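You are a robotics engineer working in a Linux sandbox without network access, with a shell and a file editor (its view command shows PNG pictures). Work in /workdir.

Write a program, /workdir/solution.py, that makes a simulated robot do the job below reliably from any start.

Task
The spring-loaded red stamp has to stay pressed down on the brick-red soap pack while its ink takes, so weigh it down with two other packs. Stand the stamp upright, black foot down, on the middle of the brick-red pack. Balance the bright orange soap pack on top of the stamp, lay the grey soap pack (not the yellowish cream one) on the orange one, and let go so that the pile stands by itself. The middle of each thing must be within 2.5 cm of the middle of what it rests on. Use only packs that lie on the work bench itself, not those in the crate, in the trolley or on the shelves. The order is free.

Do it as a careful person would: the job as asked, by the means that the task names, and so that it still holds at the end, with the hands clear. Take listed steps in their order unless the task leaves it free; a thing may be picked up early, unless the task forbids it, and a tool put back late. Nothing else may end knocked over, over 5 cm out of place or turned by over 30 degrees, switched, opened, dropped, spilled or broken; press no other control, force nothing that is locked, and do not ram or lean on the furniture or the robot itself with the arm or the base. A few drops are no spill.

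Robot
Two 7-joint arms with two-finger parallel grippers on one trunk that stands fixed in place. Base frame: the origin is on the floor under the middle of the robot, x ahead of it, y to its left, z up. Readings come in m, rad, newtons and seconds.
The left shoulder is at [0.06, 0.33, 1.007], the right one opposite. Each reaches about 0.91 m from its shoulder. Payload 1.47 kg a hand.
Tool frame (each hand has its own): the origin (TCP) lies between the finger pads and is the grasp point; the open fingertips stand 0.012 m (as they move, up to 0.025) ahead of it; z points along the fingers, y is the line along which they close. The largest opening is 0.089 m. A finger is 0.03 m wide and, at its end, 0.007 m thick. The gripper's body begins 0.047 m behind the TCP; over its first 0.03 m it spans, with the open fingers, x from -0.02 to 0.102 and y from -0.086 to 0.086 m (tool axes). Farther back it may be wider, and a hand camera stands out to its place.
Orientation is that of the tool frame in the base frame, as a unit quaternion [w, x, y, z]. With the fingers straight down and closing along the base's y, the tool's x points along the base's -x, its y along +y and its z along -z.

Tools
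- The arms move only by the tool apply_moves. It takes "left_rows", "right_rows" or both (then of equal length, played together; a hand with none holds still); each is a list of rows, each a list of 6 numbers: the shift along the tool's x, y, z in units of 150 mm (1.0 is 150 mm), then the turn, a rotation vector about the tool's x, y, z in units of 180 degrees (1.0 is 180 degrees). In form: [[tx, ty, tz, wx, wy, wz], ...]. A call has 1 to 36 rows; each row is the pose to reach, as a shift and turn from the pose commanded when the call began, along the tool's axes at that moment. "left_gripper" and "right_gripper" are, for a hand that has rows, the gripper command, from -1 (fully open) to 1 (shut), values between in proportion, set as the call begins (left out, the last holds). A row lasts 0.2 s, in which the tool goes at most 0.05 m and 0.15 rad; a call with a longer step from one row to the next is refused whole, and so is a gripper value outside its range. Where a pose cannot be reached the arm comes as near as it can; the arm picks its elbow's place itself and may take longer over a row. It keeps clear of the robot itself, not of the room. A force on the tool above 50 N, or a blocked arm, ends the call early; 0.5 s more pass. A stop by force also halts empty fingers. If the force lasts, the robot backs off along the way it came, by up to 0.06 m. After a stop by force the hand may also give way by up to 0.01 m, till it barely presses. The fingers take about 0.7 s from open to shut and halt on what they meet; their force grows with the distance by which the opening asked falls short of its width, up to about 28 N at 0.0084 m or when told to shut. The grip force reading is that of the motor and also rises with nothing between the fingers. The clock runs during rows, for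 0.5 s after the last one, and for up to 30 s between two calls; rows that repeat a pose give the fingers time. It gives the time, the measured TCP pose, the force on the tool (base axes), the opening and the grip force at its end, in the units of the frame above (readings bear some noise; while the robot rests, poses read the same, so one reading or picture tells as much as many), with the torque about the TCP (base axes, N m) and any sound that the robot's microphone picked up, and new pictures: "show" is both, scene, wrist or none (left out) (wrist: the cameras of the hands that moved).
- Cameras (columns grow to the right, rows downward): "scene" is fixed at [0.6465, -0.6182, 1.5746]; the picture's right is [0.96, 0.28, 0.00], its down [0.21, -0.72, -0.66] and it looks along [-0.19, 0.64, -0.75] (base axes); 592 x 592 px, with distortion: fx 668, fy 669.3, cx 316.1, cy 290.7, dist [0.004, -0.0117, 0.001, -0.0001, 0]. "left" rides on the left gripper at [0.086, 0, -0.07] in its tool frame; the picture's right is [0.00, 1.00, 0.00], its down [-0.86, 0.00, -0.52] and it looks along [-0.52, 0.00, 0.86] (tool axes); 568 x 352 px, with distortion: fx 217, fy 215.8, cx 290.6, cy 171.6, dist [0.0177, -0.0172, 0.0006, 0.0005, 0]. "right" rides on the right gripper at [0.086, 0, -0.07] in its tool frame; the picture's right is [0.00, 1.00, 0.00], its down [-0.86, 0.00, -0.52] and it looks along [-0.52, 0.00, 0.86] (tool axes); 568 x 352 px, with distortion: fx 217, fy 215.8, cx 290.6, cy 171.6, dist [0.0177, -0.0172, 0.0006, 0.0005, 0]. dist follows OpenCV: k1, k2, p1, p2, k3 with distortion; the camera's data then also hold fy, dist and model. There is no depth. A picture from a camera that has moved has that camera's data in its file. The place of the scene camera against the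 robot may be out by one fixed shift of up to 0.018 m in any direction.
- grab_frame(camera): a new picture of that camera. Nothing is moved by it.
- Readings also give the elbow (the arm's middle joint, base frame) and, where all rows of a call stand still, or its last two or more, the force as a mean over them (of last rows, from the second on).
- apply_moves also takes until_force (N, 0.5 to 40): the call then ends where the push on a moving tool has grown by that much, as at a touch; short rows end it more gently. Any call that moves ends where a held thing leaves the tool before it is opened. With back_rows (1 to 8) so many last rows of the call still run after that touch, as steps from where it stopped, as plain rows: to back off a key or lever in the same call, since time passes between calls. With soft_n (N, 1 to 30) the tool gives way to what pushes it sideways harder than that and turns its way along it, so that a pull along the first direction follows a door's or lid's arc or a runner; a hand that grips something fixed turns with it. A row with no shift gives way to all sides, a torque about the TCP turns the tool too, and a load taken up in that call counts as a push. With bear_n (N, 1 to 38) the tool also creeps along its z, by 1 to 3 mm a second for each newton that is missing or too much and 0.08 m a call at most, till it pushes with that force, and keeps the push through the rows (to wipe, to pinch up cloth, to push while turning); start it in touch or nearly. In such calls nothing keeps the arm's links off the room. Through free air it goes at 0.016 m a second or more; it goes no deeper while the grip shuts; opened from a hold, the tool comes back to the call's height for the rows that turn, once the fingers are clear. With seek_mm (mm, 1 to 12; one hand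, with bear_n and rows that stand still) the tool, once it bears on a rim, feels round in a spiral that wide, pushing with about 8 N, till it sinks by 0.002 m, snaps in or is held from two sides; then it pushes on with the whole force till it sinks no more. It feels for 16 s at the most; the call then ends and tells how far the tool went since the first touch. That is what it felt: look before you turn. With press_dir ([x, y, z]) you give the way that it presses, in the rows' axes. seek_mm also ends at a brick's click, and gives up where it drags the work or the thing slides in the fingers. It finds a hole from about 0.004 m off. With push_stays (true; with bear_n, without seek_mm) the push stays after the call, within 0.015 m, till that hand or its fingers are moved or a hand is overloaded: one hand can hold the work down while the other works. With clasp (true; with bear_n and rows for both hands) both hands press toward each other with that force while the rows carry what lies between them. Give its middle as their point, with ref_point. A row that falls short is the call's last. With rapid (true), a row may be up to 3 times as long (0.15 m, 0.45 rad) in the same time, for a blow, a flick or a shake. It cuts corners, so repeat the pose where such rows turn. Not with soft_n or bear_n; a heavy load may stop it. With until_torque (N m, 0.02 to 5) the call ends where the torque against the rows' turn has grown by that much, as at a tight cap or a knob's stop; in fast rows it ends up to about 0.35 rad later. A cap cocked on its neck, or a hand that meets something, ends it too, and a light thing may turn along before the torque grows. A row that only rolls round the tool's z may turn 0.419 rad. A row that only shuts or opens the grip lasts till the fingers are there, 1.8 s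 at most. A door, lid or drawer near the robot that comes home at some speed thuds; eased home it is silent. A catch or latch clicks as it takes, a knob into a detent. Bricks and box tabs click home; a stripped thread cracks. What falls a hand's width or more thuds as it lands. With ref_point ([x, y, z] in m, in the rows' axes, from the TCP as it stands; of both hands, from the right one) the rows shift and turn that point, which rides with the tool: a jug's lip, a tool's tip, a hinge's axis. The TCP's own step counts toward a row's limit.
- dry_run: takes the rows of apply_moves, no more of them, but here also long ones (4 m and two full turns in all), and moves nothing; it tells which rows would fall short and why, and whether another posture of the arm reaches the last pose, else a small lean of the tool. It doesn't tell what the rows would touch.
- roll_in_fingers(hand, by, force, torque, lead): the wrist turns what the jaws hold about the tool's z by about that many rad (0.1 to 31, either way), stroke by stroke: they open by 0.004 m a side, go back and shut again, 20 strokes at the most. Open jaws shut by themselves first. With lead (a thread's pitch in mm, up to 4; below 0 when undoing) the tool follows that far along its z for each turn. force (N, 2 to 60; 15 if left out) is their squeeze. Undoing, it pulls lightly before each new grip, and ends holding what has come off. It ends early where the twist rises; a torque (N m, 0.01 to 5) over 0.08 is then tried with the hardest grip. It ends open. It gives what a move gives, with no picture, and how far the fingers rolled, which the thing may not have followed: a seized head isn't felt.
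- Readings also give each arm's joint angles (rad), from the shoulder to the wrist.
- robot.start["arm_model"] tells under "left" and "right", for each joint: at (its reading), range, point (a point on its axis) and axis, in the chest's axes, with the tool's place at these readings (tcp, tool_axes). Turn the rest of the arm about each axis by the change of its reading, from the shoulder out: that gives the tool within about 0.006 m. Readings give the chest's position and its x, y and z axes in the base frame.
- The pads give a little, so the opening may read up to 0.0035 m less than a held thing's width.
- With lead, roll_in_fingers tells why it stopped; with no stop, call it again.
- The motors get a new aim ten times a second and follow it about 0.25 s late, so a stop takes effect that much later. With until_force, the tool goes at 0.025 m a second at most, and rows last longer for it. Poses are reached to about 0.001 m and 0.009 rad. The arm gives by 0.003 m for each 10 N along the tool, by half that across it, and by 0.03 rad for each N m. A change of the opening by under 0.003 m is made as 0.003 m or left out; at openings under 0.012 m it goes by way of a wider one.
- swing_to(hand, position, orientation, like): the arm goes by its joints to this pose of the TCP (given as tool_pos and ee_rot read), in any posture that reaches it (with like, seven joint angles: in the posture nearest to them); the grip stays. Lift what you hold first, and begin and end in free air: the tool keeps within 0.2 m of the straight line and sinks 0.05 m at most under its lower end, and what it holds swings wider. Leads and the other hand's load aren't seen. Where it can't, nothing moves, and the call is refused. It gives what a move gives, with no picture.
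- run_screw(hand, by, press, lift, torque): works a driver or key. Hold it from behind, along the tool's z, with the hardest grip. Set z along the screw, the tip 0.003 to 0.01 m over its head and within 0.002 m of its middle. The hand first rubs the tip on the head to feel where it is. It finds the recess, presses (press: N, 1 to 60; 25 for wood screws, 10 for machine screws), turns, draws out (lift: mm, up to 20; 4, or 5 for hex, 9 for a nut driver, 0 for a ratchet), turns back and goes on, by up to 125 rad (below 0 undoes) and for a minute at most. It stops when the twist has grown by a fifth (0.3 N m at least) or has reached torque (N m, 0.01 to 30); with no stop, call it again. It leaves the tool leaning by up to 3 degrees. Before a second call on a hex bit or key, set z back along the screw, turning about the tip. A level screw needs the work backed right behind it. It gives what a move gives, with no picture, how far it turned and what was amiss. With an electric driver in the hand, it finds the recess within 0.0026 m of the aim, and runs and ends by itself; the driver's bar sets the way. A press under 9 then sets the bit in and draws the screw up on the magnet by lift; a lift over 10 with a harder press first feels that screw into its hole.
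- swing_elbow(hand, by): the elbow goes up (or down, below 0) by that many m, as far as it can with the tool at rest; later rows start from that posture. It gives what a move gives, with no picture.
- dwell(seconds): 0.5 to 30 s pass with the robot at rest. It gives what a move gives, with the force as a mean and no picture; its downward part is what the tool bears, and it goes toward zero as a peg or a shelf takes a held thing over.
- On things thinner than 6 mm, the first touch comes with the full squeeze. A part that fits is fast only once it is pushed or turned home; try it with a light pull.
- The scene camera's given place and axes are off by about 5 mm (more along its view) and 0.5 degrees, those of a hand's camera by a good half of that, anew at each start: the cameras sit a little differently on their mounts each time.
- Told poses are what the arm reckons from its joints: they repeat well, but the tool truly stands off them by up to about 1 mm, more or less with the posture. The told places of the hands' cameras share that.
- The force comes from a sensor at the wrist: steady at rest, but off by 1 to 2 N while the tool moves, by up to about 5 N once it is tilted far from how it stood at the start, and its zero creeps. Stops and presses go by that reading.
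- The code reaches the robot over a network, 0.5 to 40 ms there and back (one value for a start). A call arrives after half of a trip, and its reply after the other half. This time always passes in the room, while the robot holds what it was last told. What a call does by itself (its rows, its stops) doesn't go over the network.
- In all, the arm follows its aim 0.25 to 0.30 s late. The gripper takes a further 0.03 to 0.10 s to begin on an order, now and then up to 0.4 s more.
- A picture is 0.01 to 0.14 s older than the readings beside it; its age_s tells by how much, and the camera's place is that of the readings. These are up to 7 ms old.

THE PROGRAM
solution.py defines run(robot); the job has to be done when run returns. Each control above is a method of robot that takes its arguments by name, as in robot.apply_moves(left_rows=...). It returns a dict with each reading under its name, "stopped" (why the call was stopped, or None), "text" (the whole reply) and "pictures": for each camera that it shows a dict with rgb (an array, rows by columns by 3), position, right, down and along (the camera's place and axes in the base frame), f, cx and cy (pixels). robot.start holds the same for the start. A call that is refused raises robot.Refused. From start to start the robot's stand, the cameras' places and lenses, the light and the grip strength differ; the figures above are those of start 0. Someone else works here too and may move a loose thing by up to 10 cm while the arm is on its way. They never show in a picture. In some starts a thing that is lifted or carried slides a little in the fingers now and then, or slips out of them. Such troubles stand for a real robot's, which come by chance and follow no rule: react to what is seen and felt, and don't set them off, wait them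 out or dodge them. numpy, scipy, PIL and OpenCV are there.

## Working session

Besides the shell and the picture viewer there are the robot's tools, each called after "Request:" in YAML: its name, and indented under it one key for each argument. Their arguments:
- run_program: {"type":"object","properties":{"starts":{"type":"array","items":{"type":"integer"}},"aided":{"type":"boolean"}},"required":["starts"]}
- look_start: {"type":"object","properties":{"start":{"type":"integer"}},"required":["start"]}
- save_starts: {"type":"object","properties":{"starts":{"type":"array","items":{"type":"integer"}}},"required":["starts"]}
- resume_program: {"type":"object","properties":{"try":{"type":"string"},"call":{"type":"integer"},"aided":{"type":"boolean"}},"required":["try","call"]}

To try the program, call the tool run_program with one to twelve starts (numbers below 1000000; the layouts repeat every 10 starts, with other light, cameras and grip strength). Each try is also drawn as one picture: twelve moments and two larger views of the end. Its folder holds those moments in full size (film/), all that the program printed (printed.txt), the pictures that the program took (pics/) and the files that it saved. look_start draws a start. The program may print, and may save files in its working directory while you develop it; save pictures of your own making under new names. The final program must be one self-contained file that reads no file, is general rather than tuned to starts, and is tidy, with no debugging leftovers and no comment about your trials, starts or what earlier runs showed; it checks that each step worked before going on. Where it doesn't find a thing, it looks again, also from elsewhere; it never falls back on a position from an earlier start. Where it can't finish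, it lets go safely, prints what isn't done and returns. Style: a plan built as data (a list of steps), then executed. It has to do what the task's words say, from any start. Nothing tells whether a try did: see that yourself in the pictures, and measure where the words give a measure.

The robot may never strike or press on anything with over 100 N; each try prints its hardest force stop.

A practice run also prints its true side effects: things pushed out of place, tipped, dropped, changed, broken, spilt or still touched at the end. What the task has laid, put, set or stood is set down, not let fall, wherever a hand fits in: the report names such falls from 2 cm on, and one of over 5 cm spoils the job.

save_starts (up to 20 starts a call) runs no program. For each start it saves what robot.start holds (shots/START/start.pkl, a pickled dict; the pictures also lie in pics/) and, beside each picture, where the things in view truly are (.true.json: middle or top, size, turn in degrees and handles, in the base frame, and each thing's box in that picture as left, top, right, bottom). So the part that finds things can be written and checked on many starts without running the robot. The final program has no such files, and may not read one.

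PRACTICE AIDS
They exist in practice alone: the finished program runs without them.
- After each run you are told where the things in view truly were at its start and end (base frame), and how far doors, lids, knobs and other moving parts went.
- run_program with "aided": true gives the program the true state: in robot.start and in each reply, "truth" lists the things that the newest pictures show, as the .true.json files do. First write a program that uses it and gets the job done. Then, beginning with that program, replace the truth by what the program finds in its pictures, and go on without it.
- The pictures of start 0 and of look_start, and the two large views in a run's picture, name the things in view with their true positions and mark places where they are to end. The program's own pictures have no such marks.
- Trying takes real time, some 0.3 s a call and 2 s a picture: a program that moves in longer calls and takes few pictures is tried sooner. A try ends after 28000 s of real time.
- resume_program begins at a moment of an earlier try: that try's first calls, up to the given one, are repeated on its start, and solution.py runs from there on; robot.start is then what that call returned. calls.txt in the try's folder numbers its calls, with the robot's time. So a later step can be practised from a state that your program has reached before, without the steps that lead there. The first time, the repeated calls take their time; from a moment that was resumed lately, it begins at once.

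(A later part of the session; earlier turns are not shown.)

View /workdir/my/m.png

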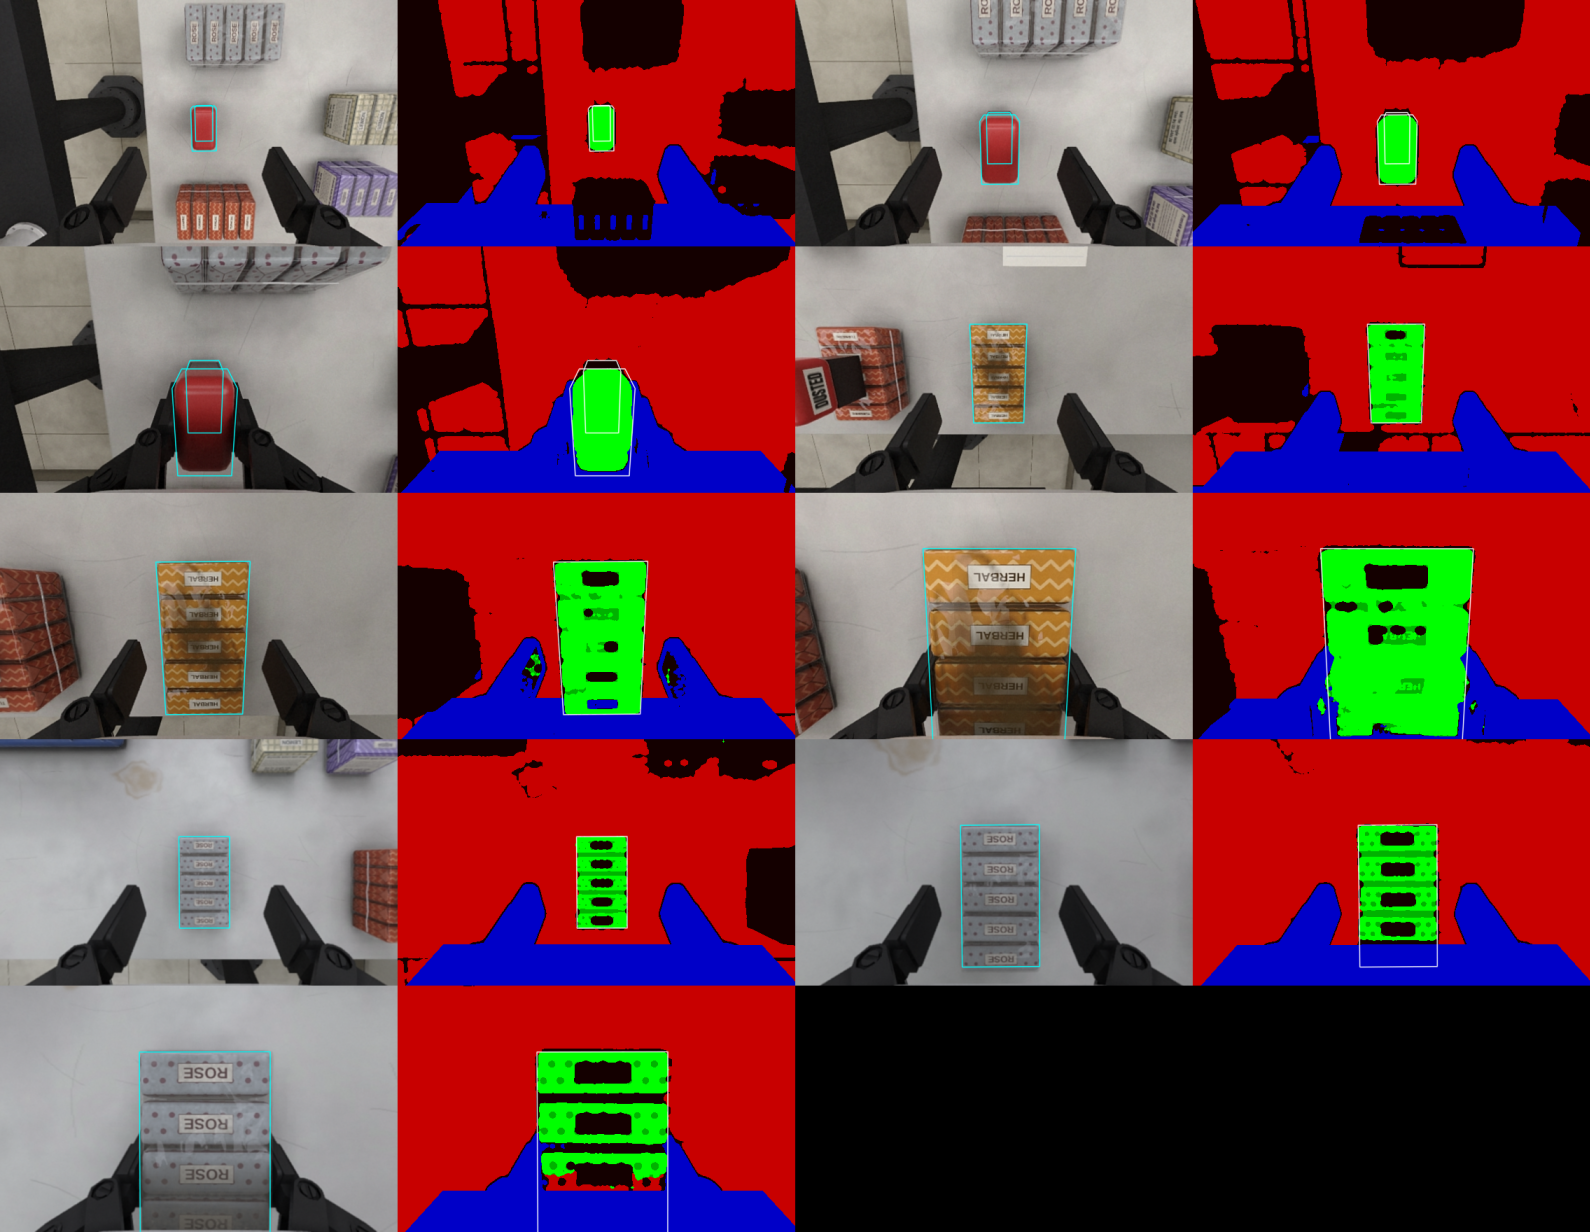

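```bash
cd /workdir; ls; ls dev runs; cat dev/vis.py
```

```text
dev
my
pics
runs
shots
solution.py
start0
dev:
aided.py
base.py
colstat.py
cues.py
ev.sh
evalvis.py
exp_shape.py
mont.py
rect.py
showlog.py
vis.py

runs:
002_start0
003_start0
004_start1
004_start10
004_start2
004_start3
004_start4
004_start5
004_start6
004_start7
004_start8
004_start9
005_start1
005_start10
005_start3
005_start4
005_start5
005_start8
006_start7
import itertools
from collections import namedtuple

import cv2
import numpy as np
from scipy.ndimage import map_coordinates
from scipy.spatial.transform import Rotation

UP = np.array([0.0, 0.0, 1.0])
CORNERS = np.array(list(itertools.product((-0.5, 0.5), repeat=3)))
EDGES = np.array([(i, i | bit) for i in range(8) for bit in (1, 2, 4) if not i & bit])
WORK_AREA = ((0.40, 0.95), (-0.60, 0.60))
RNG = np.random.default_rng(0)

Part = namedtuple("Part", "colour size rise")
Kind = namedtuple("Kind", "title size parts")
KINDS = {
    "brick": Kind("brick-red pack", (0.138, 0.081, 0.056), [Part("brick", (0.138, 0.081, 0.056), 0.0)]),
    "orange": Kind("orange pack", (0.145, 0.076, 0.056), [Part("orange", (0.145, 0.076, 0.056), 0.0)]),
    "grey": Kind("grey pack", (0.132, 0.072, 0.059), [Part("grey", (0.132, 0.072, 0.059), 0.0)]),
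    "stamp": Kind("stamp", (0.064, 0.036, 0.076), [Part("red", (0.062, 0.035, 0.036), 0.017),
                                                    Part("black", (0.057, 0.029, 0.036), -0.020)]),
}


def pose_of(turn, place):
    turn, place = np.asarray(turn), np.asarray(place)
    pose = np.zeros(np.broadcast_shapes(turn.shape[:-2], place.shape[:-1]) + (4, 4))
    pose[..., :3, :3], pose[..., :3, 3], pose[..., 3, 3] = turn, place, 1.0
    return pose


def placed(pose, points):
    return points @ np.swapaxes(pose[..., :3, :3], -1, -2) + pose[..., None, :3, 3]


def hand_boxes(opening):
    gap = opening / 2
    ahead = 0.013 * np.sqrt(max(0.0, 1 - opening / 0.089))
    dark = [((-0.016, gap, ahead - 0.030), (0.016, gap + 0.014, ahead + 0.013)),
            ((-0.014, gap, -0.048), (0.014, gap + 0.030, 2 * ahead - 0.036)),
            ((-0.008, 0.050, -0.088), (0.008, 0.056 + 0.7 * gap, ahead - 0.048))]
    dark += [((lo[0], -hi[1], lo[2]), (hi[0], -lo[1], hi[2])) for lo, hi in dark]
    dark += [((-0.056, -0.020, -0.130), (-0.026, 0.020, -0.078)),
             ((0.072, -0.016, -0.105), (0.112, 0.016, -0.058))]
    white = [((-0.022, -0.050, -0.080), (0.031, 0.050, -0.045)),
             ((-0.030, -0.052, -0.150), (0.036, 0.052, -0.080)),
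             ((-0.050, -0.050, -0.300), (0.050, 0.050, -0.150))]
    return dark, white


def box_points(lo, hi, pitch=0.012):
    lines = [np.linspace(a, b, int(np.ceil(abs(b - a) / pitch)) + 1) for a, b in zip(lo, hi)]
    grid = np.stack(np.meshgrid(*lines), -1).reshape(-1, 3)
    return grid[(np.isclose(grid, lo) | np.isclose(grid, hi)).any(1)]


def disc(radius):
    return cv2.getStructuringElement(cv2.MORPH_ELLIPSE, (2 * radius + 1, 2 * radius + 1))


def morph(mask, operation, radius):
    return cv2.morphologyEx(mask.astype(np.uint8), operation, disc(radius)) > 0


class View:
    def __init__(self, picture, hands, bench, white=None):
        lens = np.array([[picture["f"], 0, picture["cx"]],
                         [0, picture.get("fy", picture["f"]), picture["cy"]], [0, 0, 1]])
        self.shape = picture["rgb"].shape[:2]
        self.place = np.array(picture["position"])
        self.matrix = lens @ np.array([picture["right"], picture["down"], picture["along"]])
        maps = cv2.initUndistortRectifyMap(lens, np.array(picture.get("dist", np.zeros(5))), None,
                                           lens, self.shape[::-1], cv2.CV_32FC1)
        rgb = cv2.remap(picture["rgb"].astype(np.float32), *maps, cv2.INTER_LINEAR,
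                        borderMode=cv2.BORDER_REPLICATE)
        self.rgb = rgb
        log = np.log(cv2.GaussianBlur(rgb, (0, 0), 0.8) + 8)
        self.white = self.bench_colour(log, bench) if white is None else white
        self.classify(log - self.white, hands)

    def project(self, points):
        seen = (points - self.place) @ self.matrix.T
        return seen[..., :2] / np.maximum(seen[..., 2:], 0.01)

    def rays(self, pixels):
        return np.c_[pixels, np.ones(len(pixels))] @ np.linalg.inv(self.matrix).T

    def bench_colour(self, log, bench):
        grid = np.mgrid[0.55:0.85:0.005, -0.5:0.5:0.005].reshape(2, -1).T
        u, v = self.project(np.c_[grid, np.full(len(grid), bench)]).round().astype(int).T
        inside = (u >= 0) & (u < self.shape[1]) & (v >= 0) & (v < self.shape[0])
        colours = log[v[inside], u[inside]]
        light = colours.mean(1)
        colours = colours[light > np.percentile(light, 80) - 0.3]
        return np.median(colours - colours.mean(1, keepdims=True), 0) + np.median(colours.mean(1))

    def covered(self, pose, boxes):
        mask = np.zeros(self.shape, np.uint8)
        for lo, hi in boxes:
            points = placed(pose, box_points(np.array(lo) - 0.004, np.array(hi) + 0.004))
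            points = points[(points - self.place) @ self.matrix[2] > 0.025]
            if len(points):
                cv2.fillConvexPoly(mask, cv2.convexHull(self.project(points).astype(np.int32)), 1)
        return mask > 0

    def classify(self, log, hands):
        red, blue = log[..., 0] - log[..., 1], log[..., 2] - log[..., 1]
        light = log.max(2)
        hue, chroma = np.degrees(np.arctan2(blue, red)), np.hypot(red, blue)
        dark = (light < -0.95) & (chroma < 0.2)
        hand = np.zeros(self.shape, bool)
        for pose, opening in hands:
            dark_boxes, white_boxes = hand_boxes(opening)
            hand |= self.covered(pose, dark_boxes) & morph((light < -0.8) & (chroma < 0.2), cv2.MORPH_DILATE, 2)
            hand |= self.covered(pose, white_boxes) & (chroma < 0.15)
        grey = log.mean(2)
        detail = np.abs(cv2.GaussianBlur(grey, (0, 0), 0.7) - cv2.GaussianBlur(grey, (0, 0), 2.0))
        plain = morph(cv2.GaussianBlur(detail, (0, 0), 1.0) < 0.008, cv2.MORPH_OPEN, 3)
        bluish = cv2.GaussianBlur(blue - red, (0, 0), 1.0) > 0.02
        plain = morph(plain & ~bluish, cv2.MORPH_DILATE, 2) & (chroma < 0.12) & ~dark
        masks = {
            "red": (np.abs(hue) < 9) & (chroma > 0.35),
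            "brick": (hue < -10) & (hue > -34) & (chroma > 0.2),
            "orange": (hue < -42) & (hue > -76) & (chroma > 0.24),
            "grey": bluish & (chroma < 0.075) & (light > -0.85),
            "black": dark,
        }
        self.masks = {colour: morph(mask & ~hand, cv2.MORPH_OPEN, 1) for colour, mask in masks.items()}
        self.free = plain & (chroma < 0.035) & ~hand
        self.hand = hand
        self.sums = {}; self.weights = {}
        for colour, mask in self.masks.items():
            weight = np.where(plain, -1.0, -0.1)
            weight[morph(mask, cv2.MORPH_CLOSE, 6)] = 0.7
            weight[mask] = 1.0
            weight[hand] = 0.0
            self.weights[colour] = weight
            self.sums[colour] = cv2.integral(weight)

    def evidence(self, part, poses):
        """Sum of the pixel weights inside the part's outline, and its area, for each pose."""
        corners = self.project(placed(poses, CORNERS * part.size + UP * part.rise)) + 0.5
        rows = corners[..., 1]
        low, high = rows.min(1, keepdims=True), rows.max(1, keepdims=True)
        cuts = np.sort(np.c_[rows, low + (high - low) * np.linspace(0.07, 0.93, 13)], 1)
        middle = (cuts[:, 1:, None] + cuts[:, :-1, None]) / 2
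        a, b = corners[:, None, EDGES[:, 0]], corners[:, None, EDGES[:, 1]]
        share = (middle - a[..., 1]) / (b[..., 1] - a[..., 1] + 1e-9)
        crossing = a[..., 0] + share * (b[..., 0] - a[..., 0])
        missed = np.abs(share - 0.5) > 0.5
        left = np.where(missed, 1e5, crossing).min(2)
        right = np.maximum(np.where(missed, -1e5, crossing).max(2), left)
        at = np.array([[cuts[:, 1:], cuts[:, :-1], cuts[:, 1:], cuts[:, :-1]], [right, right, left, left]])
        sums = map_coordinates(self.sums[part.colour], at, order=1, mode="nearest")
        return (sums[0] - sums[1] - sums[2] + sums[3]).sum(1), ((right - left) * np.diff(cuts)).sum(1)


def score(name, poses, views):
    return sum(view.evidence(part, poses)[0] for view in views for part in KINDS[name].parts)


def refine(name, pose, views, spread, axes=np.eye(3), rounds=14, count=120):
    def shifted(steps):
        turns = Rotation.from_rotvec(steps[:, 3:] @ axes.T).as_matrix()
        return pose_of(turns @ pose[:3, :3], pose[:3, 3] + steps[:, :3] @ axes.T)

    mean, cover = np.zeros(6), np.diag(np.square(spread))
    for _ in range(rounds):
        steps = RNG.multivariate_normal(mean, cover, count)
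        best = steps[np.argsort(-score(name, shifted(steps), views))[:count // 7]]
        cover = 0.25 * cover + 0.75 * (best - mean).T @ (best - mean) / len(best)
        mean = best.mean(0)
    return shifted(mean[None])[0]
```

```bash
cd /workdir; cat dev/aided.py; echo ------; cat dev/exp_shape.py
```

```text
import numpy as np, pickle
from scipy.spatial.transform import Rotation as Rot

import builtins
_f=open('trace.txt','w')
def print(*a):
    builtins.print(*a,file=_f,flush=True)
UP = np.array([0, 0, 1.0])
SIDE = {'left': 1, 'right': -1}
NAMES = {'self-inking stamp': 'stamp', 'turmeric soap pack': 'brick', 'sticky herbal soap pack': 'orange', 'dusty rose soap pack': 'grey'}
SIZE = {'stamp': (0.064, 0.036, 0.076), 'brick': (0.138, 0.081, 0.056), 'orange': (0.145, 0.076, 0.056), 'grey': (0.132, 0.072, 0.059)}

def wrap(a, period=2 * np.pi):
    return (a + period / 2) % period - period / 2

def tool_axes(yaw, lean):
    """lean>0: fingers point toward the camera side"""
    return (Rot.from_euler('z', yaw) * Rot.from_euler('y', lean)).as_matrix() @ np.diag([-1.0, 1.0, -1.0])

class Bot:
    def __init__(s, robot):
        s.r = robot; s.last = dict(robot.start); s.truth = {}; s.log = []; s.tag = 'start'
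        s.ang = {'left': (0.0, 0.0), 'right': (0.0, 0.0)}
        s.held = None
        s.note(robot.start)
    def note(s, rep):
        s.last.update(rep)
        seen = {}
        for t in rep.get('truth', []) or []:
            if t['name'] in NAMES:
                n = NAMES[t['name']]; seen[n] = t
                if n in s.truth and (s.held is None or s.held[1] != n) and np.linalg.norm(np.subtract(t['centre'], s.truth[n]['centre'])) > 0.004:
                    print('  MOVED', n, s.truth[n]['centre'], '->', t['centre'], t['yaw'], t['tilt'], 'at', s.tag, 't', s.last['clock'])
                s.truth[n] = t
        if s.held and s.held[1] in seen:
            h, n = s.held; p, R = s.pose(h); t = seen[n]
            print('   held', s.tag, n, np.round(R.T @ (np.array(t['centre']) - p) * 1000, 1), 'tilt', t['tilt'], 'yaw', t['yaw'], 'F', s.last[h + '_ft_force'], 'M', s.last[h + '_moment'], 'w', s.last[h + '_gripper_width'], s.last[h + '_gripper_force'], 'z', p[2])
        if rep.get('stopped'): print('   stopped', s.tag, rep['stopped'])
        if 'sound' in rep.get('text', ''): print('   SOUND', [l for l in rep['text'].split('\n') if 'sound' in l])
        if rep.get('pictures'):
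            s.log.append(dict(tag=s.tag, held=s.held, pictures=rep['pictures'], truth=dict(s.truth), seen=list(seen), read={k: v for k, v in s.last.items() if k not in ('pictures', 'truth', 'text')}))
        return rep
    def pose(s, h):
        q = s.last[h + '_ee_rot']
        return np.array(s.last[h + '_tool_pos']), Rot.from_quat([q[1], q[2], q[3], q[0]]).as_matrix()
    def path(s, h, ways, step=0.04, turn=0.12):
        p, R = s.pose(h); out = []
        yaw = np.arctan2(-R[0, 1], R[1, 1]); yaw = s.ang[h][0] + wrap(yaw - s.ang[h][0])
        a = np.array([yaw, np.arctan2(-(R[0, 2] * np.cos(yaw) + R[1, 2] * np.sin(yaw)), -R[2, 2])])
        for q, yaw, lean in ways:
            b = np.array([yaw, lean])
            n = max(1, int(np.ceil(max(np.linalg.norm(q - p) / step, np.linalg.norm(b - a) / turn))))
            u = np.arange(1, n + 1) / n
            if s.held:
                n = int(n * 1.6) + 1; u = (1 - np.cos(np.pi * np.arange(1, n + 1) / n)) / 2
            out += [(p + (q - p) * k, a + (b - a) * k) for k in u]
            p, a = q, b
        return out
    def rows(s, h, path):
        p0, R0 = s.pose(h)
        return [list(np.r_[R0.T @ (p - p0) / 0.15, Rot.from_matrix(R0.T @ tool_axes(*a)).as_rotvec() / np.pi]) for p, a in path]
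    def reaches(s, h, ways):
        t = s.r.dry_run(**{h + '_rows': s.rows(h, s.path(h, ways, 0.3, 0.8))})['text']
        if 'every row' not in t: print('   dry', t[:160])
        return 'every row' in t
    def go(s, h, ways, step=0.04, **kw):
        path = s.path(h, ways, step)
        while path:
            part, path = path[:(36 if s.held else 22)], path[(36 if s.held else 22):]
            r = s.note(s.r.apply_moves(**{h + '_rows': s.rows(h, part)}, **({} if path else kw)))
            if r['stopped']:
                s.ang[h] = tuple(part[len(part) // 2][1]); return r
            s.ang[h] = tuple(part[-1][1])
        return r
    def shift(s, h, d, step=0.02, hold=0, **kw):
        v = s.pose(h)[1].T @ d / 0.15; n = max(1, int(np.ceil(np.linalg.norm(d) / step)))
        rows = [list(v * k / n) + [0, 0, 0] for k in range(1, n + 1)]
        return s.note(s.r.apply_moves(**{h + '_rows': rows + rows[-1:] * hold}, **kw))
    def grip(s, h, g, **kw):
        return s.note(s.r.apply_moves(**{h + '_rows': [[0] * 6] * 5, h + '_gripper': g}, **kw))
    def thing(s, n):
        t = s.truth[n]; c = np.array(t['centre'])
        top = c[2] + t['size'][2] / 2
        return np.array([c[0], c[1], top]), np.radians(t['yaw'] - (0 if n == 'stamp' else 90))

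def slack(h, p, yaw, lean):
    z = tool_axes(yaw, lean)[:, 2]
    v = p - 0.247 * z - np.array([0.06, 0.33 * SIDE[h], 1.007])
    along = v @ z; across = np.linalg.norm(v - along * z) - 0.076
    return 0.649 - np.hypot(along, across)

def choose(b, n, base):
    top, ax = b.thing(n); goal, gax = b.thing(base)
    out = []
    for h in SIDE:
        for lean in np.radians([0, 10, 20, 30, 40]):
            for k in (0, 1):
                for twist in np.radians([0, 15, -15, 30, -30]):
                    y0 = wrap(ax + k * np.pi); y1 = wrap(gax, np.pi) + twist
                    if abs(y0) > 2.2: continue
                    y0 += SIDE[h] * np.pi; y1 += SIDE[h] * np.pi
                    m = min(slack(h, top + UP * 0.08, y0, lean), slack(h, goal + UP * (SIZE[n][2] + 0.04), y1, lean))
                    if m > 0.015: out.append((abs(lean - 0.3) + 2 * abs(twist) + 0.1 * abs(y1 - y0) - min(m, 0.06) * 5, h, lean, y0, y1, m))
    return sorted(out)

PARK = {'left': np.array([0.40, 0.33, 1.16]), 'right': np.array([0.40, -0.36, 1.16])}

def watch(b, h, target):
    p = np.array([target[0] - 0.06, target[1] + SIDE[h] * 0.24, target[2] + 0.1])
    yaw = -SIDE[h] * 1.3 + SIDE[h] * np.pi
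    return p, yaw, 1.25

def stack(b, n, base):
    for attempt in range(9):
        top, ax = b.thing(n); goal, gax = b.thing(base)
        for _, h, lean, y0, y1, m in choose(b, n, base)[:8]:
            if b.reaches(h, [(top + UP * 0.1, y0, lean), (top, y0, lean), (goal + UP * (SIZE[n][2] + 0.04), y1, lean)]): break
        else:
            print('no way'); return False
        o = 'left' if h == 'right' else 'right'
        print(n, 'hand', h, 'lean', round(lean, 2), 'yaws', round(y0, 2), round(y1, 2), 'slack', round(m, 3))
        b.tag = n + ':park'
        if np.linalg.norm((top - b.thing('brick')[0])[:2]) < 0.13 and n != 'stamp': print('LOST: too close'); return False
        b.go(o, [(PARK[o], SIDE[o] * np.pi, 0.3)], show='wrist')
        b.tag = n + ':far'
        b.go(h, [(np.r_[b.pose(h)[0][:2], 1.14], *b.ang[h]), (np.r_[top[:2], 1.10], y0, lean), (top + UP * 0.11, y0, lean)], **{h + '_gripper': -1}, show='both')
        if np.linalg.norm(b.thing(n)[0] - top) > 0.004: continue
        b.tag = n + ':mid'
        b.go(h, [(top + UP * 0.07, y0, lean)], show='wrist')
        if np.linalg.norm(b.thing(n)[0] - top) > 0.004: continue
        b.tag = n + ':near'
        b.go(h, [(top + UP * 0.03, y0, lean)], show='wrist')
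        if np.linalg.norm(b.thing(n)[0] - top) > 0.004: continue
        b.tag = n + ':at'
        depth = 0.016 if n == 'stamp' else 0.025
        b.go(h, [(top - UP * depth, y0, lean)], step=0.01, until_force=5, show='wrist')
        if np.linalg.norm(b.thing(n)[0] - top) > 0.004:
            b.shift(h, UP * 0.1); continue
        zero = np.array(b.note(b.r.dwell(seconds=0.5))[h + '_ft_force']); print('   zero', zero)
        b.tag = n + ':grip'; b.held = (h, n)
        b.grip(h, 1, show='wrist')
        def lost():
            return abs(b.last[h + '_gripper_width'] - SIZE[n][1]) > 0.006 or 'left the tool' in (b.last['stopped'] or '')
        b.tag = n + ':lift'
        b.shift(h, UP * 0.02, step=0.005, hold=2, show='wrist')
        place = goal + UP * (SIZE[n][2] - depth)
        if not lost():
            b.tag = n + ':rise'
            p = b.pose(h)[0]
            b.go(h, [(np.r_[p[:2], place[2] + 0.03], y0, lean)], step=0.016, show='wrist')
        if not lost():
            b.tag = n + ':carry'
            b.go(h, [(place + UP * 0.03, y1, lean)], step=0.016, show='both')
        for k in range(3):
            if lost(): break
            b.tag = n + ':watch'
            b.go(o, [watch(b, o, goal)], show='wrist')
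            goal2 = b.thing(base)[0]; held = b.thing(n)[0]
            d = goal2 - held; d[2] = 0
            if np.linalg.norm(d) < 0.002: break
            b.tag = n + ':adjust'
            b.shift(h, d, show='wrist'); goal = goal2
        if lost():
            print('LOST', n, b.last[h + '_gripper_width']); b.tag = n + ':lost'
            b.note(b.r.dwell(seconds=1)); b.note(b.r.grab_frame(camera='scene')); b.note(b.r.grab_frame(camera=h))
            b.held = None; b.grip(h, -1); b.shift(h, UP * 0.08, show='both')
            print('   lies', b.truth[n])
            if b.truth[n]['tilt'] > 10: return False
            continue
        b.tag = n + ':down'
        b.shift(h, -UP * 0.02, hold=2, show='wrist')
        b.shift(h, -UP * 0.025, step=0.003, until_force=2.0)
        for k in range(14):
            f = np.array(b.note(b.r.dwell(seconds=0.5))[h + '_ft_force']) - zero
            if f[2] > -0.3: break
            b.shift(h, -UP * (0.002 if f[2] < -1 else 0.001))
        b.tag = n + ':open'
        b.grip(h, -1, show='wrist')
        b.held = None
        b.tag = n + ':away'
        b.shift(h, UP * 0.05, step=0.01, show='wrist')
        b.note(b.r.grab_frame(camera=o))
        p = b.pose(h)[0]
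        b.go(h, [(np.r_[p[:2] + [-0.05, 0], 1.16], y1, lean)], show='wrist')
        b.tag = n + ':parked'
        b.go(h, [(PARK[h], SIDE[h] * np.pi, 0.3)], show='both')
        print('placed', n, b.truth[n])
        return True
    return False

def run(robot):
    b = Bot(robot)
    try:
        for h in SIDE:
            b.go(h, [(PARK[h], SIDE[h] * np.pi, 0.3)], show='wrist')
        b.note(robot.grab_frame(camera='scene'))
        for n, base in (('stamp', 'brick'), ('orange', 'stamp'), ('grey', 'orange')):
            if not stack(b, n, base): break
    finally:
        pickle.dump(b.log, open('log.pkl', 'wb'))
------
import numpy as np, pickle
from scipy.spatial.transform import Rotation as Rot
SH={'left':np.array([0.06,0.33,1.007]),'right':np.array([0.06,-0.33,1.007])}
def wrap(a, period=2*np.pi): return (a+period/2)%period-period/2
def axes(h,l,r=0): return Rot.from_euler('ZYX',[h,-l,np.pi+r]).as_matrix()
class B:
    def __init__(s,r): s.r=r; s.last=dict(r.start); s.log=[]
    def pose(s,h):
        q=s.last[h+'_ee_rot']; return np.array(s.last[h+'_tool_pos']),Rot.from_quat([*q[1:],q[0]]).as_matrix()
    def ang(s,h,p,R):
        a=Rot.from_matrix(R).as_euler('ZYX'); az=np.arctan2(*(p-SH[h])[1::-1])
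        return np.array([az+wrap(a[0]-az),-a[1],wrap(a[2]-np.pi)])
    def go(s,h,q,R1,**kw):
        q=np.array(q); p,R=s.pose(h); a=s.ang(h,p,R); b=s.ang(h,q,R1)
        n=max(1,int(np.ceil(max(np.linalg.norm(q-p)/0.04,np.linalg.norm(b-a)/0.12))))
        path=[(p+(q-p)*k/n,axes(*(a+(b-a)*k/n))) for k in range(1,n+1)]
        while path:
            part,path=path[:22],path[22:]; p0,R0=s.pose(h)
            s.last.update(s.r.apply_moves(**{h+'_rows':[list(np.r_[R0.T@(x-p0)/0.15,Rot.from_matrix(R0.T@X).as_rotvec()/np.pi]) for x,X in part]},**kw))
        print(h,s.last[h+'_tool_pos'],q,s.last[h+'_joint angles'],s.last['stopped'])
    def snap(s,c,tag):
        p=s.r.grab_frame(camera=c)['pictures'][c]; s.log.append((tag,p,{h:s.pose(h) for h in SH},dict(s.last,pictures=None)))
def run(robot):
    b=B(robot)
    b.go('right',[0.42,-0.3,1.15],axes(0,0.3))
    b.go('left',[0.5,0.1,1.1],axes(0,0))
    b.go('right',[0.5,-0.17,1.1],axes(np.pi/2,1.45)); b.snap('right','side')
    b.go('left',[0.5,0.1,1.1],axes(np.pi/2,0)); b.snap('right','back')
    b.go('left',[0.5,0.1,1.1],axes(np.pi/2,0),left_gripper=0.2); b.go('left',[0.5,0.1,1.1],axes(np.pi/2,0)); b.snap('right','back36')
    b.go('left',[0.5,0.1,1.1],axes(np.pi/2,0),left_gripper=1); b.go('left',[0.5,0.1,1.1],axes(np.pi/2,0)); b.snap('right','back0')
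    b.go('right',[0.42,-0.3,1.15],axes(0,0.3))
    b.go('left',[0.42,0.17,1.1],axes(0,0),left_gripper=-1)
    b.go('left',[0.42,0.17,0.9],axes(0,0.0)); b.snap('left','stamp wide')
    b.go('left',[0.42,0.17,1.1],axes(0,0))
    pickle.dump(b.log,open('log.pkl','wb'))
```

```bash
cd /workdir; cat dev/evalvis.py; echo -----; cat dev/mont.py; echo ----; cat dev/showlog.py; echo ---; cat dev/ev.sh; nproc; free -g
```

```text
import sys, pickle, glob, time, numpy as np, cv2
sys.path.insert(0,'dev')
import vis; from vis import *
np.set_printoptions(precision=1,suppress=True,linewidth=160)
def toolpose(r,h):
    q=r[h+'_ee_rot']; return pose_of(Rotation.from_quat([*q[1:],q[0]]).as_matrix(),r[h+'_tool_pos'])
def truepose(n,t):
    c=np.array(t['centre']); R=Rotation.from_euler('z',t['yaw']-(0 if n=='stamp' else 90),degrees=True).as_matrix()
    return pose_of(R,c-UP*(0.006 if n=='stamp' else 0))
def hands(r): return [(toolpose(r,h),r[h+'_gripper_width']) for h in('left','right')]
def load(run):
    log=pickle.load(open(run+'/log.pkl','rb')); white={}
    for e in log:
        for c,p in e['pictures'].items():
            if c!='scene' and c not in white and e['tag'].endswith(':far'): white[c]=View(p,hands(e['read']),0.85).white
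    return log,white
def draw(v,n,pose,colour=None):
    im=v.rgb.astype(np.uint8).copy()
    w=v.weights[KINDS[n].parts[0].colour]; wi=np.dstack([(w<0)*-w*200,(w>0)*w*255,v.hand*200]).astype(np.uint8)
    for x in (im,wi):
      for part in KINDS[n].parts:
        c=(v.project(placed(pose,CORNERS*part.size+UP*part.rise))*16).astype(int)
        cv2.polylines(x,[cv2.convexHull(c.astype(np.int32))],True,(0,255,255) if x is im else (255,255,255),1,cv2.LINE_AA,4)
    return np.hstack([im,wi])
def err(a,b,axes=np.eye(3)):
    return np.r_[axes.T@(a[:3,3]-b[:3,3])*1000,np.degrees(axes.T@Rotation.from_matrix(a[:3,:3]@b[:3,:3].T).as_rotvec())]
if __name__=='__main__':
    ims=[]; R={}
    for run in sorted(glob.glob('runs/00[345]*')):
        log,white=load(run); line=run[5:]+' '
        done=set()
        for e in log:
            n,_,ph=e['tag'].partition(':')
            if ph not in('far','near','grip') or e['tag'] in done: continue
            done.add(e['tag'])
            for c,p in e['pictures'].items():
                if c=='scene': continue
                v=View(p,hands(e['read']),0.85,white[c]); T=truepose(n,e['truth'][n]); ax=toolpose(e['read'],c)[:3,:3]
                t=time.time()
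                f=refine(n,T,[v],[.006,.006,.006,0,0,.08]) if ph!='grip' else refine(n,T,[v],[.006,.004,.01,0,0.1,0],ax)
                d=err(f,T,ax); R.setdefault((n,ph),[]).append(d)
                if run.endswith(sys.argv[1]): ims.append(draw(v,n,f))
                if ph=='near' and n!='stamp': line+=f'{n} {c} {d[[0,1,2,5]]} '
        print(line)
    for k,l in R.items(): print(k,len(l),'mean',np.mean(l,0),'sd',np.std(l,0))
    ims+= [ims[0]*0]*(len(ims)%2)
    cv2.imwrite('my/m.png',cv2.resize(np.hstack([np.vstack(ims[::2]),np.vstack(ims[1::2])])[...,::-1],None,fx=0.7,fy=0.7,interpolation=cv2.INTER_AREA))
-----
import sys
from PIL import Image, ImageDraw
def mont(files, out, cols=3, scale=1.0):
    ims=[Image.open(f).convert('RGB') for f in files]
    w=max(i.width for i in ims); h=max(i.height for i in ims)
    rows=(len(ims)+cols-1)//cols
    W=Image.new('RGB',(w*cols,h*rows))
    for j,(im,f) in enumerate(zip(ims,files)):
        ImageDraw.Draw(im).text((3,3),'/'.join(f.split('/')[-3::2]),fill=(255,255,0))
        W.paste(im,((j%cols)*w,(j//cols)*h))
    if scale!=1: W=W.resize((int(W.width*scale),int(W.height*scale)),Image.LANCZOS)
    W.save(out)
if __name__=='__main__':
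    mont(sys.argv[4:], sys.argv[1], int(sys.argv[2]), float(sys.argv[3]))
----
import sys, pickle, numpy as np
from PIL import Image, ImageDraw
def sheet(items, out, cols=3, scale=1.0, cell=(568,352)):
    rows=(len(items)+cols-1)//cols
    W=Image.new('RGB',(cell[0]*cols,cell[1]*rows))
    for j,(name,rgb) in enumerate(items):
        im=Image.fromarray(rgb); 
        if im.height>cell[1]: im=im.resize((cell[1]*im.width//im.height,cell[1]),Image.LANCZOS)
        ImageDraw.Draw(im).text((3,3),name,fill=(255,255,0),stroke_width=1,stroke_fill=(0,0,0))
        W.paste(im,((j%cols)*cell[0],(j//cols)*cell[1]))
    if scale!=1: W=W.resize((int(W.width*scale),int(W.height*scale)),Image.LANCZOS)
    W.save(out)
if __name__=='__main__':
    log=pickle.load(open(sys.argv[1]+'/log.pkl','rb')); tags=sys.argv[2].split(',')
    items=[(f"{i} {e['tag']} {c}",p['rgb']) for i,e in enumerate(log) for c,p in e['pictures'].items() if e['tag'] in tags and c!='scene']
    sheet(items,'my/m.png',int(sys.argv[3]),float(sys.argv[4]))
---
for d in runs/$1*/; do [ -f $d/trace.txt ] && { echo == $d; grep -E "MOVED|LOST|lies|SOUND|dry|no way|left the tool" $d/trace.txt | grep -v "grey:down\|orange:down" | sed -e "s/'size': [^]]*],//; s/'name': //; s/; the commanded.*//" | cut -c1-170; }; done
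2
               total        used        free      shared  buff/cache   available
Mem:               3           0           2           0           0           3
Swap:              0           0           0
```

View /workdir/start0/pics/000_scene.png

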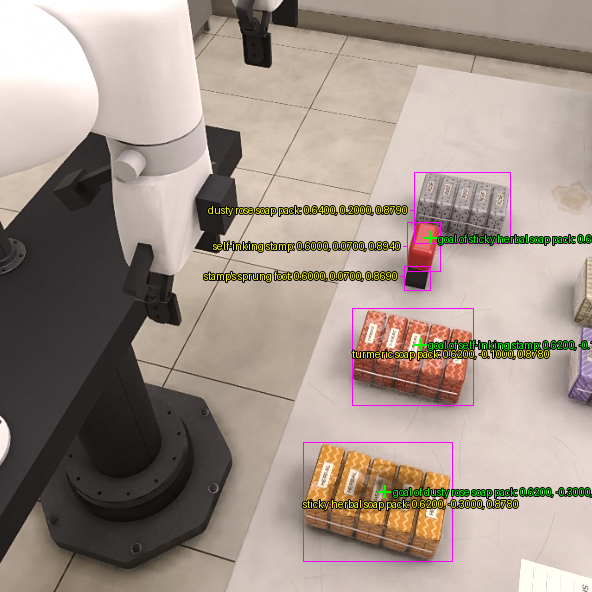

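```bash
cd /workdir; ls runs/004_start1 runs/004_start1/*/ | head -60; python3 dev/showlog.py runs/004_start1 start,stamp:park,stamp:far,stamp:near,stamp:grip,stamp:watch,orange:far,orange:grip,orange:watch,grey:far,grey:grip,grey:watch 3 0.9; bash dev/ev.sh 004 | head -80
```

```text
runs/004_start1:
calls.txt
film
film.png
log.pkl
pics
printed.txt
solution.py
trace.txt

runs/004_start1/film/:
00_0s.png
01_13s.png
02_23s.png
03_43s.png
04_51s.png
05_63s.png
06_69s.png
07_83s.png
08_90s.png
09_98s.png
10_109s.png
11_114s.png

runs/004_start1/pics/:
000_left.json
000_left.png
000_right.json
000_right.png
000_scene.json
000_scene.png
003_left.json
003_left.png
006_right.json
006_right.png
007_scene.json
007_scene.png
009_right.json
009_right.png
010_left.json
010_left.png
010_scene.json
010_scene.png
011_left.json
011_left.png
012_left.json
012_left.png
013_left.json
013_left.png
016_left.json
016_left.png
017_left.json
017_left.png
018_left.json
018_left.png
019_left.json
019_left.png
019_scene.json
019_scene.png
020_right.json
== runs/004_start1/
   stopped stamp:down stopped in row 5 (left hand): the force on the tool changed by as much as was asked
   stopped orange:rise stopped in row 5 (right hand): the held thing left the tool
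LOST orange 0.0541
   lies {'sticky herbal soap pack', 'centre': [0.57, -0.197, 0.878],  'yaw': 91.0, 'tilt': 0, 'foot_top_z': [0.85, 0.906]}
  MOVED orange [0.57, -0.197, 0.878] -> [0.578, -0.176, 0.878] 91.0 0 at orange:mid t 70.0
  MOVED orange [0.578, -0.176, 0.878] -> [0.598, -0.127, 0.878] 92.0 0 at orange:park t 70.8
   stopped orange:carry stopped in row 4 (right hand): the held thing left the tool
LOST orange 0.0
   lies {'sticky herbal soap pack', 'centre': [0.598, -0.088, 0.878],  'yaw': 95.0, 'tilt': 0, 'foot_top_z': [0.85, 0.906]}
   dry left hand would fall short: row 2, 3, 4 (row 2: the arm would meet the other arm; short by 0.122 m and 0.017 rad; no clear posture reaches the last pose from he
  MOVED stamp [0.57, -0.001, 0.95] -> [0.57, 0.006, 0.95] -180.0 0 at orange:near t 99.5
  MOVED stamp [0.57, 0.006, 0.95] -> [0.57, 0.015, 0.95] 177.0 0 at orange:at t 101.1
   stopped orange:at stopped in row 3 (right hand): the force on the tool changed by as much as was asked
  MOVED stamp [0.57, 0.015, 0.95] -> [0.551, 0.098, 0.868] 161.0 90 at orange:carry t 108.5
   stopped orange:carry stopped in row 4 (right hand): the held thing left the tool
LOST orange 0.0
   lies {'sticky herbal soap pack', 'centre': [0.556, 0.004, 0.934],  'yaw': 90.0, 'tilt': 0, 'foot_top_z': [0.906, 0.962]}
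== runs/004_start10/
   stopped stamp:down stopped in row 6 (right hand): the force on the tool changed by as much as was asked
   stopped orange:rise stopped in row 5 (right hand): the held thing left the tool
LOST orange 0.0
   lies {'sticky herbal soap pack', 'centre': [0.623, -0.3, 0.878],  'yaw': 90.0, 'tilt': 0, 'foot_top_z': [0.85, 0.906]}
   stopped orange:rise stopped in row 5 (right hand): the held thing left the tool
LOST orange 0.0
   lies {'sticky herbal soap pack', 'centre': [0.627, -0.296, 0.878],  'yaw': 90.0, 'tilt': 0, 'foot_top_z': [0.85, 0.906]}
   stopped orange:rise stopped in row 5 (right hand): the held thing left the tool
LOST orange 0.0
   lies {'sticky herbal soap pack', 'centre': [0.633, -0.293, 0.878],  'yaw': 95.0, 'tilt': 0, 'foot_top_z': [0.85, 0.906]}
== runs/004_start2/
   stopped stamp:down stopped in row 5 (left hand): the force on the tool changed by as much as was asked
== runs/004_start3/
   stopped stamp:carry stopped in row 6 (right hand): the held thing left the tool
LOST stamp 0.0
   lies {'self-inking stamp', 'centre': [0.604, 0.027, 0.894],  'yaw': 68.0, 'tilt': 0, 'foot_top_z': [0.862, 0.926]}
== runs/004_start4/
   stopped stamp:down stopped in row 6 (left hand): the force on the tool changed by as much as was asked
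   stopped orange:rise stopped in row 5 (right hand): the held thing left the tool
LOST orange 0.0
   lies {'sticky herbal soap pack', 'centre': [0.57, -0.192, 0.878],  'yaw': 91.0, 'tilt': 0, 'foot_top_z': [0.85, 0.906]}
== runs/004_start5/
== runs/004_start6/
   stopped stamp:down stopped in row 6 (right hand): the force on the tool changed by as much as was asked
== runs/004_start7/
   stopped stamp:down stopped in row 6 (left hand): the force on the tool changed by as much as was asked
== runs/004_start8/
   stopped stamp:carry stopped in row 9 (left hand): the held thing left the tool
LOST stamp 0.0
   lies {'self-inking stamp', 'centre': [0.558, 0.043, 0.894],  'yaw': 131.0, 'tilt': 0, 'foot_top_z': [0.862, 0.926]}
== runs/004_start9/
   stopped stamp:down stopped in row 6 (right hand): the force on the tool changed by as much as was asked
  MOVED grey [0.64, 0.2, 0.879] -> [0.704, 0.211, 0.879] 91.0 0 at grey:near t 97.9
  MOVED grey [0.704, 0.211, 0.879] -> [0.713, 0.213, 0.879] 91.0 0 at grey:park t 98.7
```

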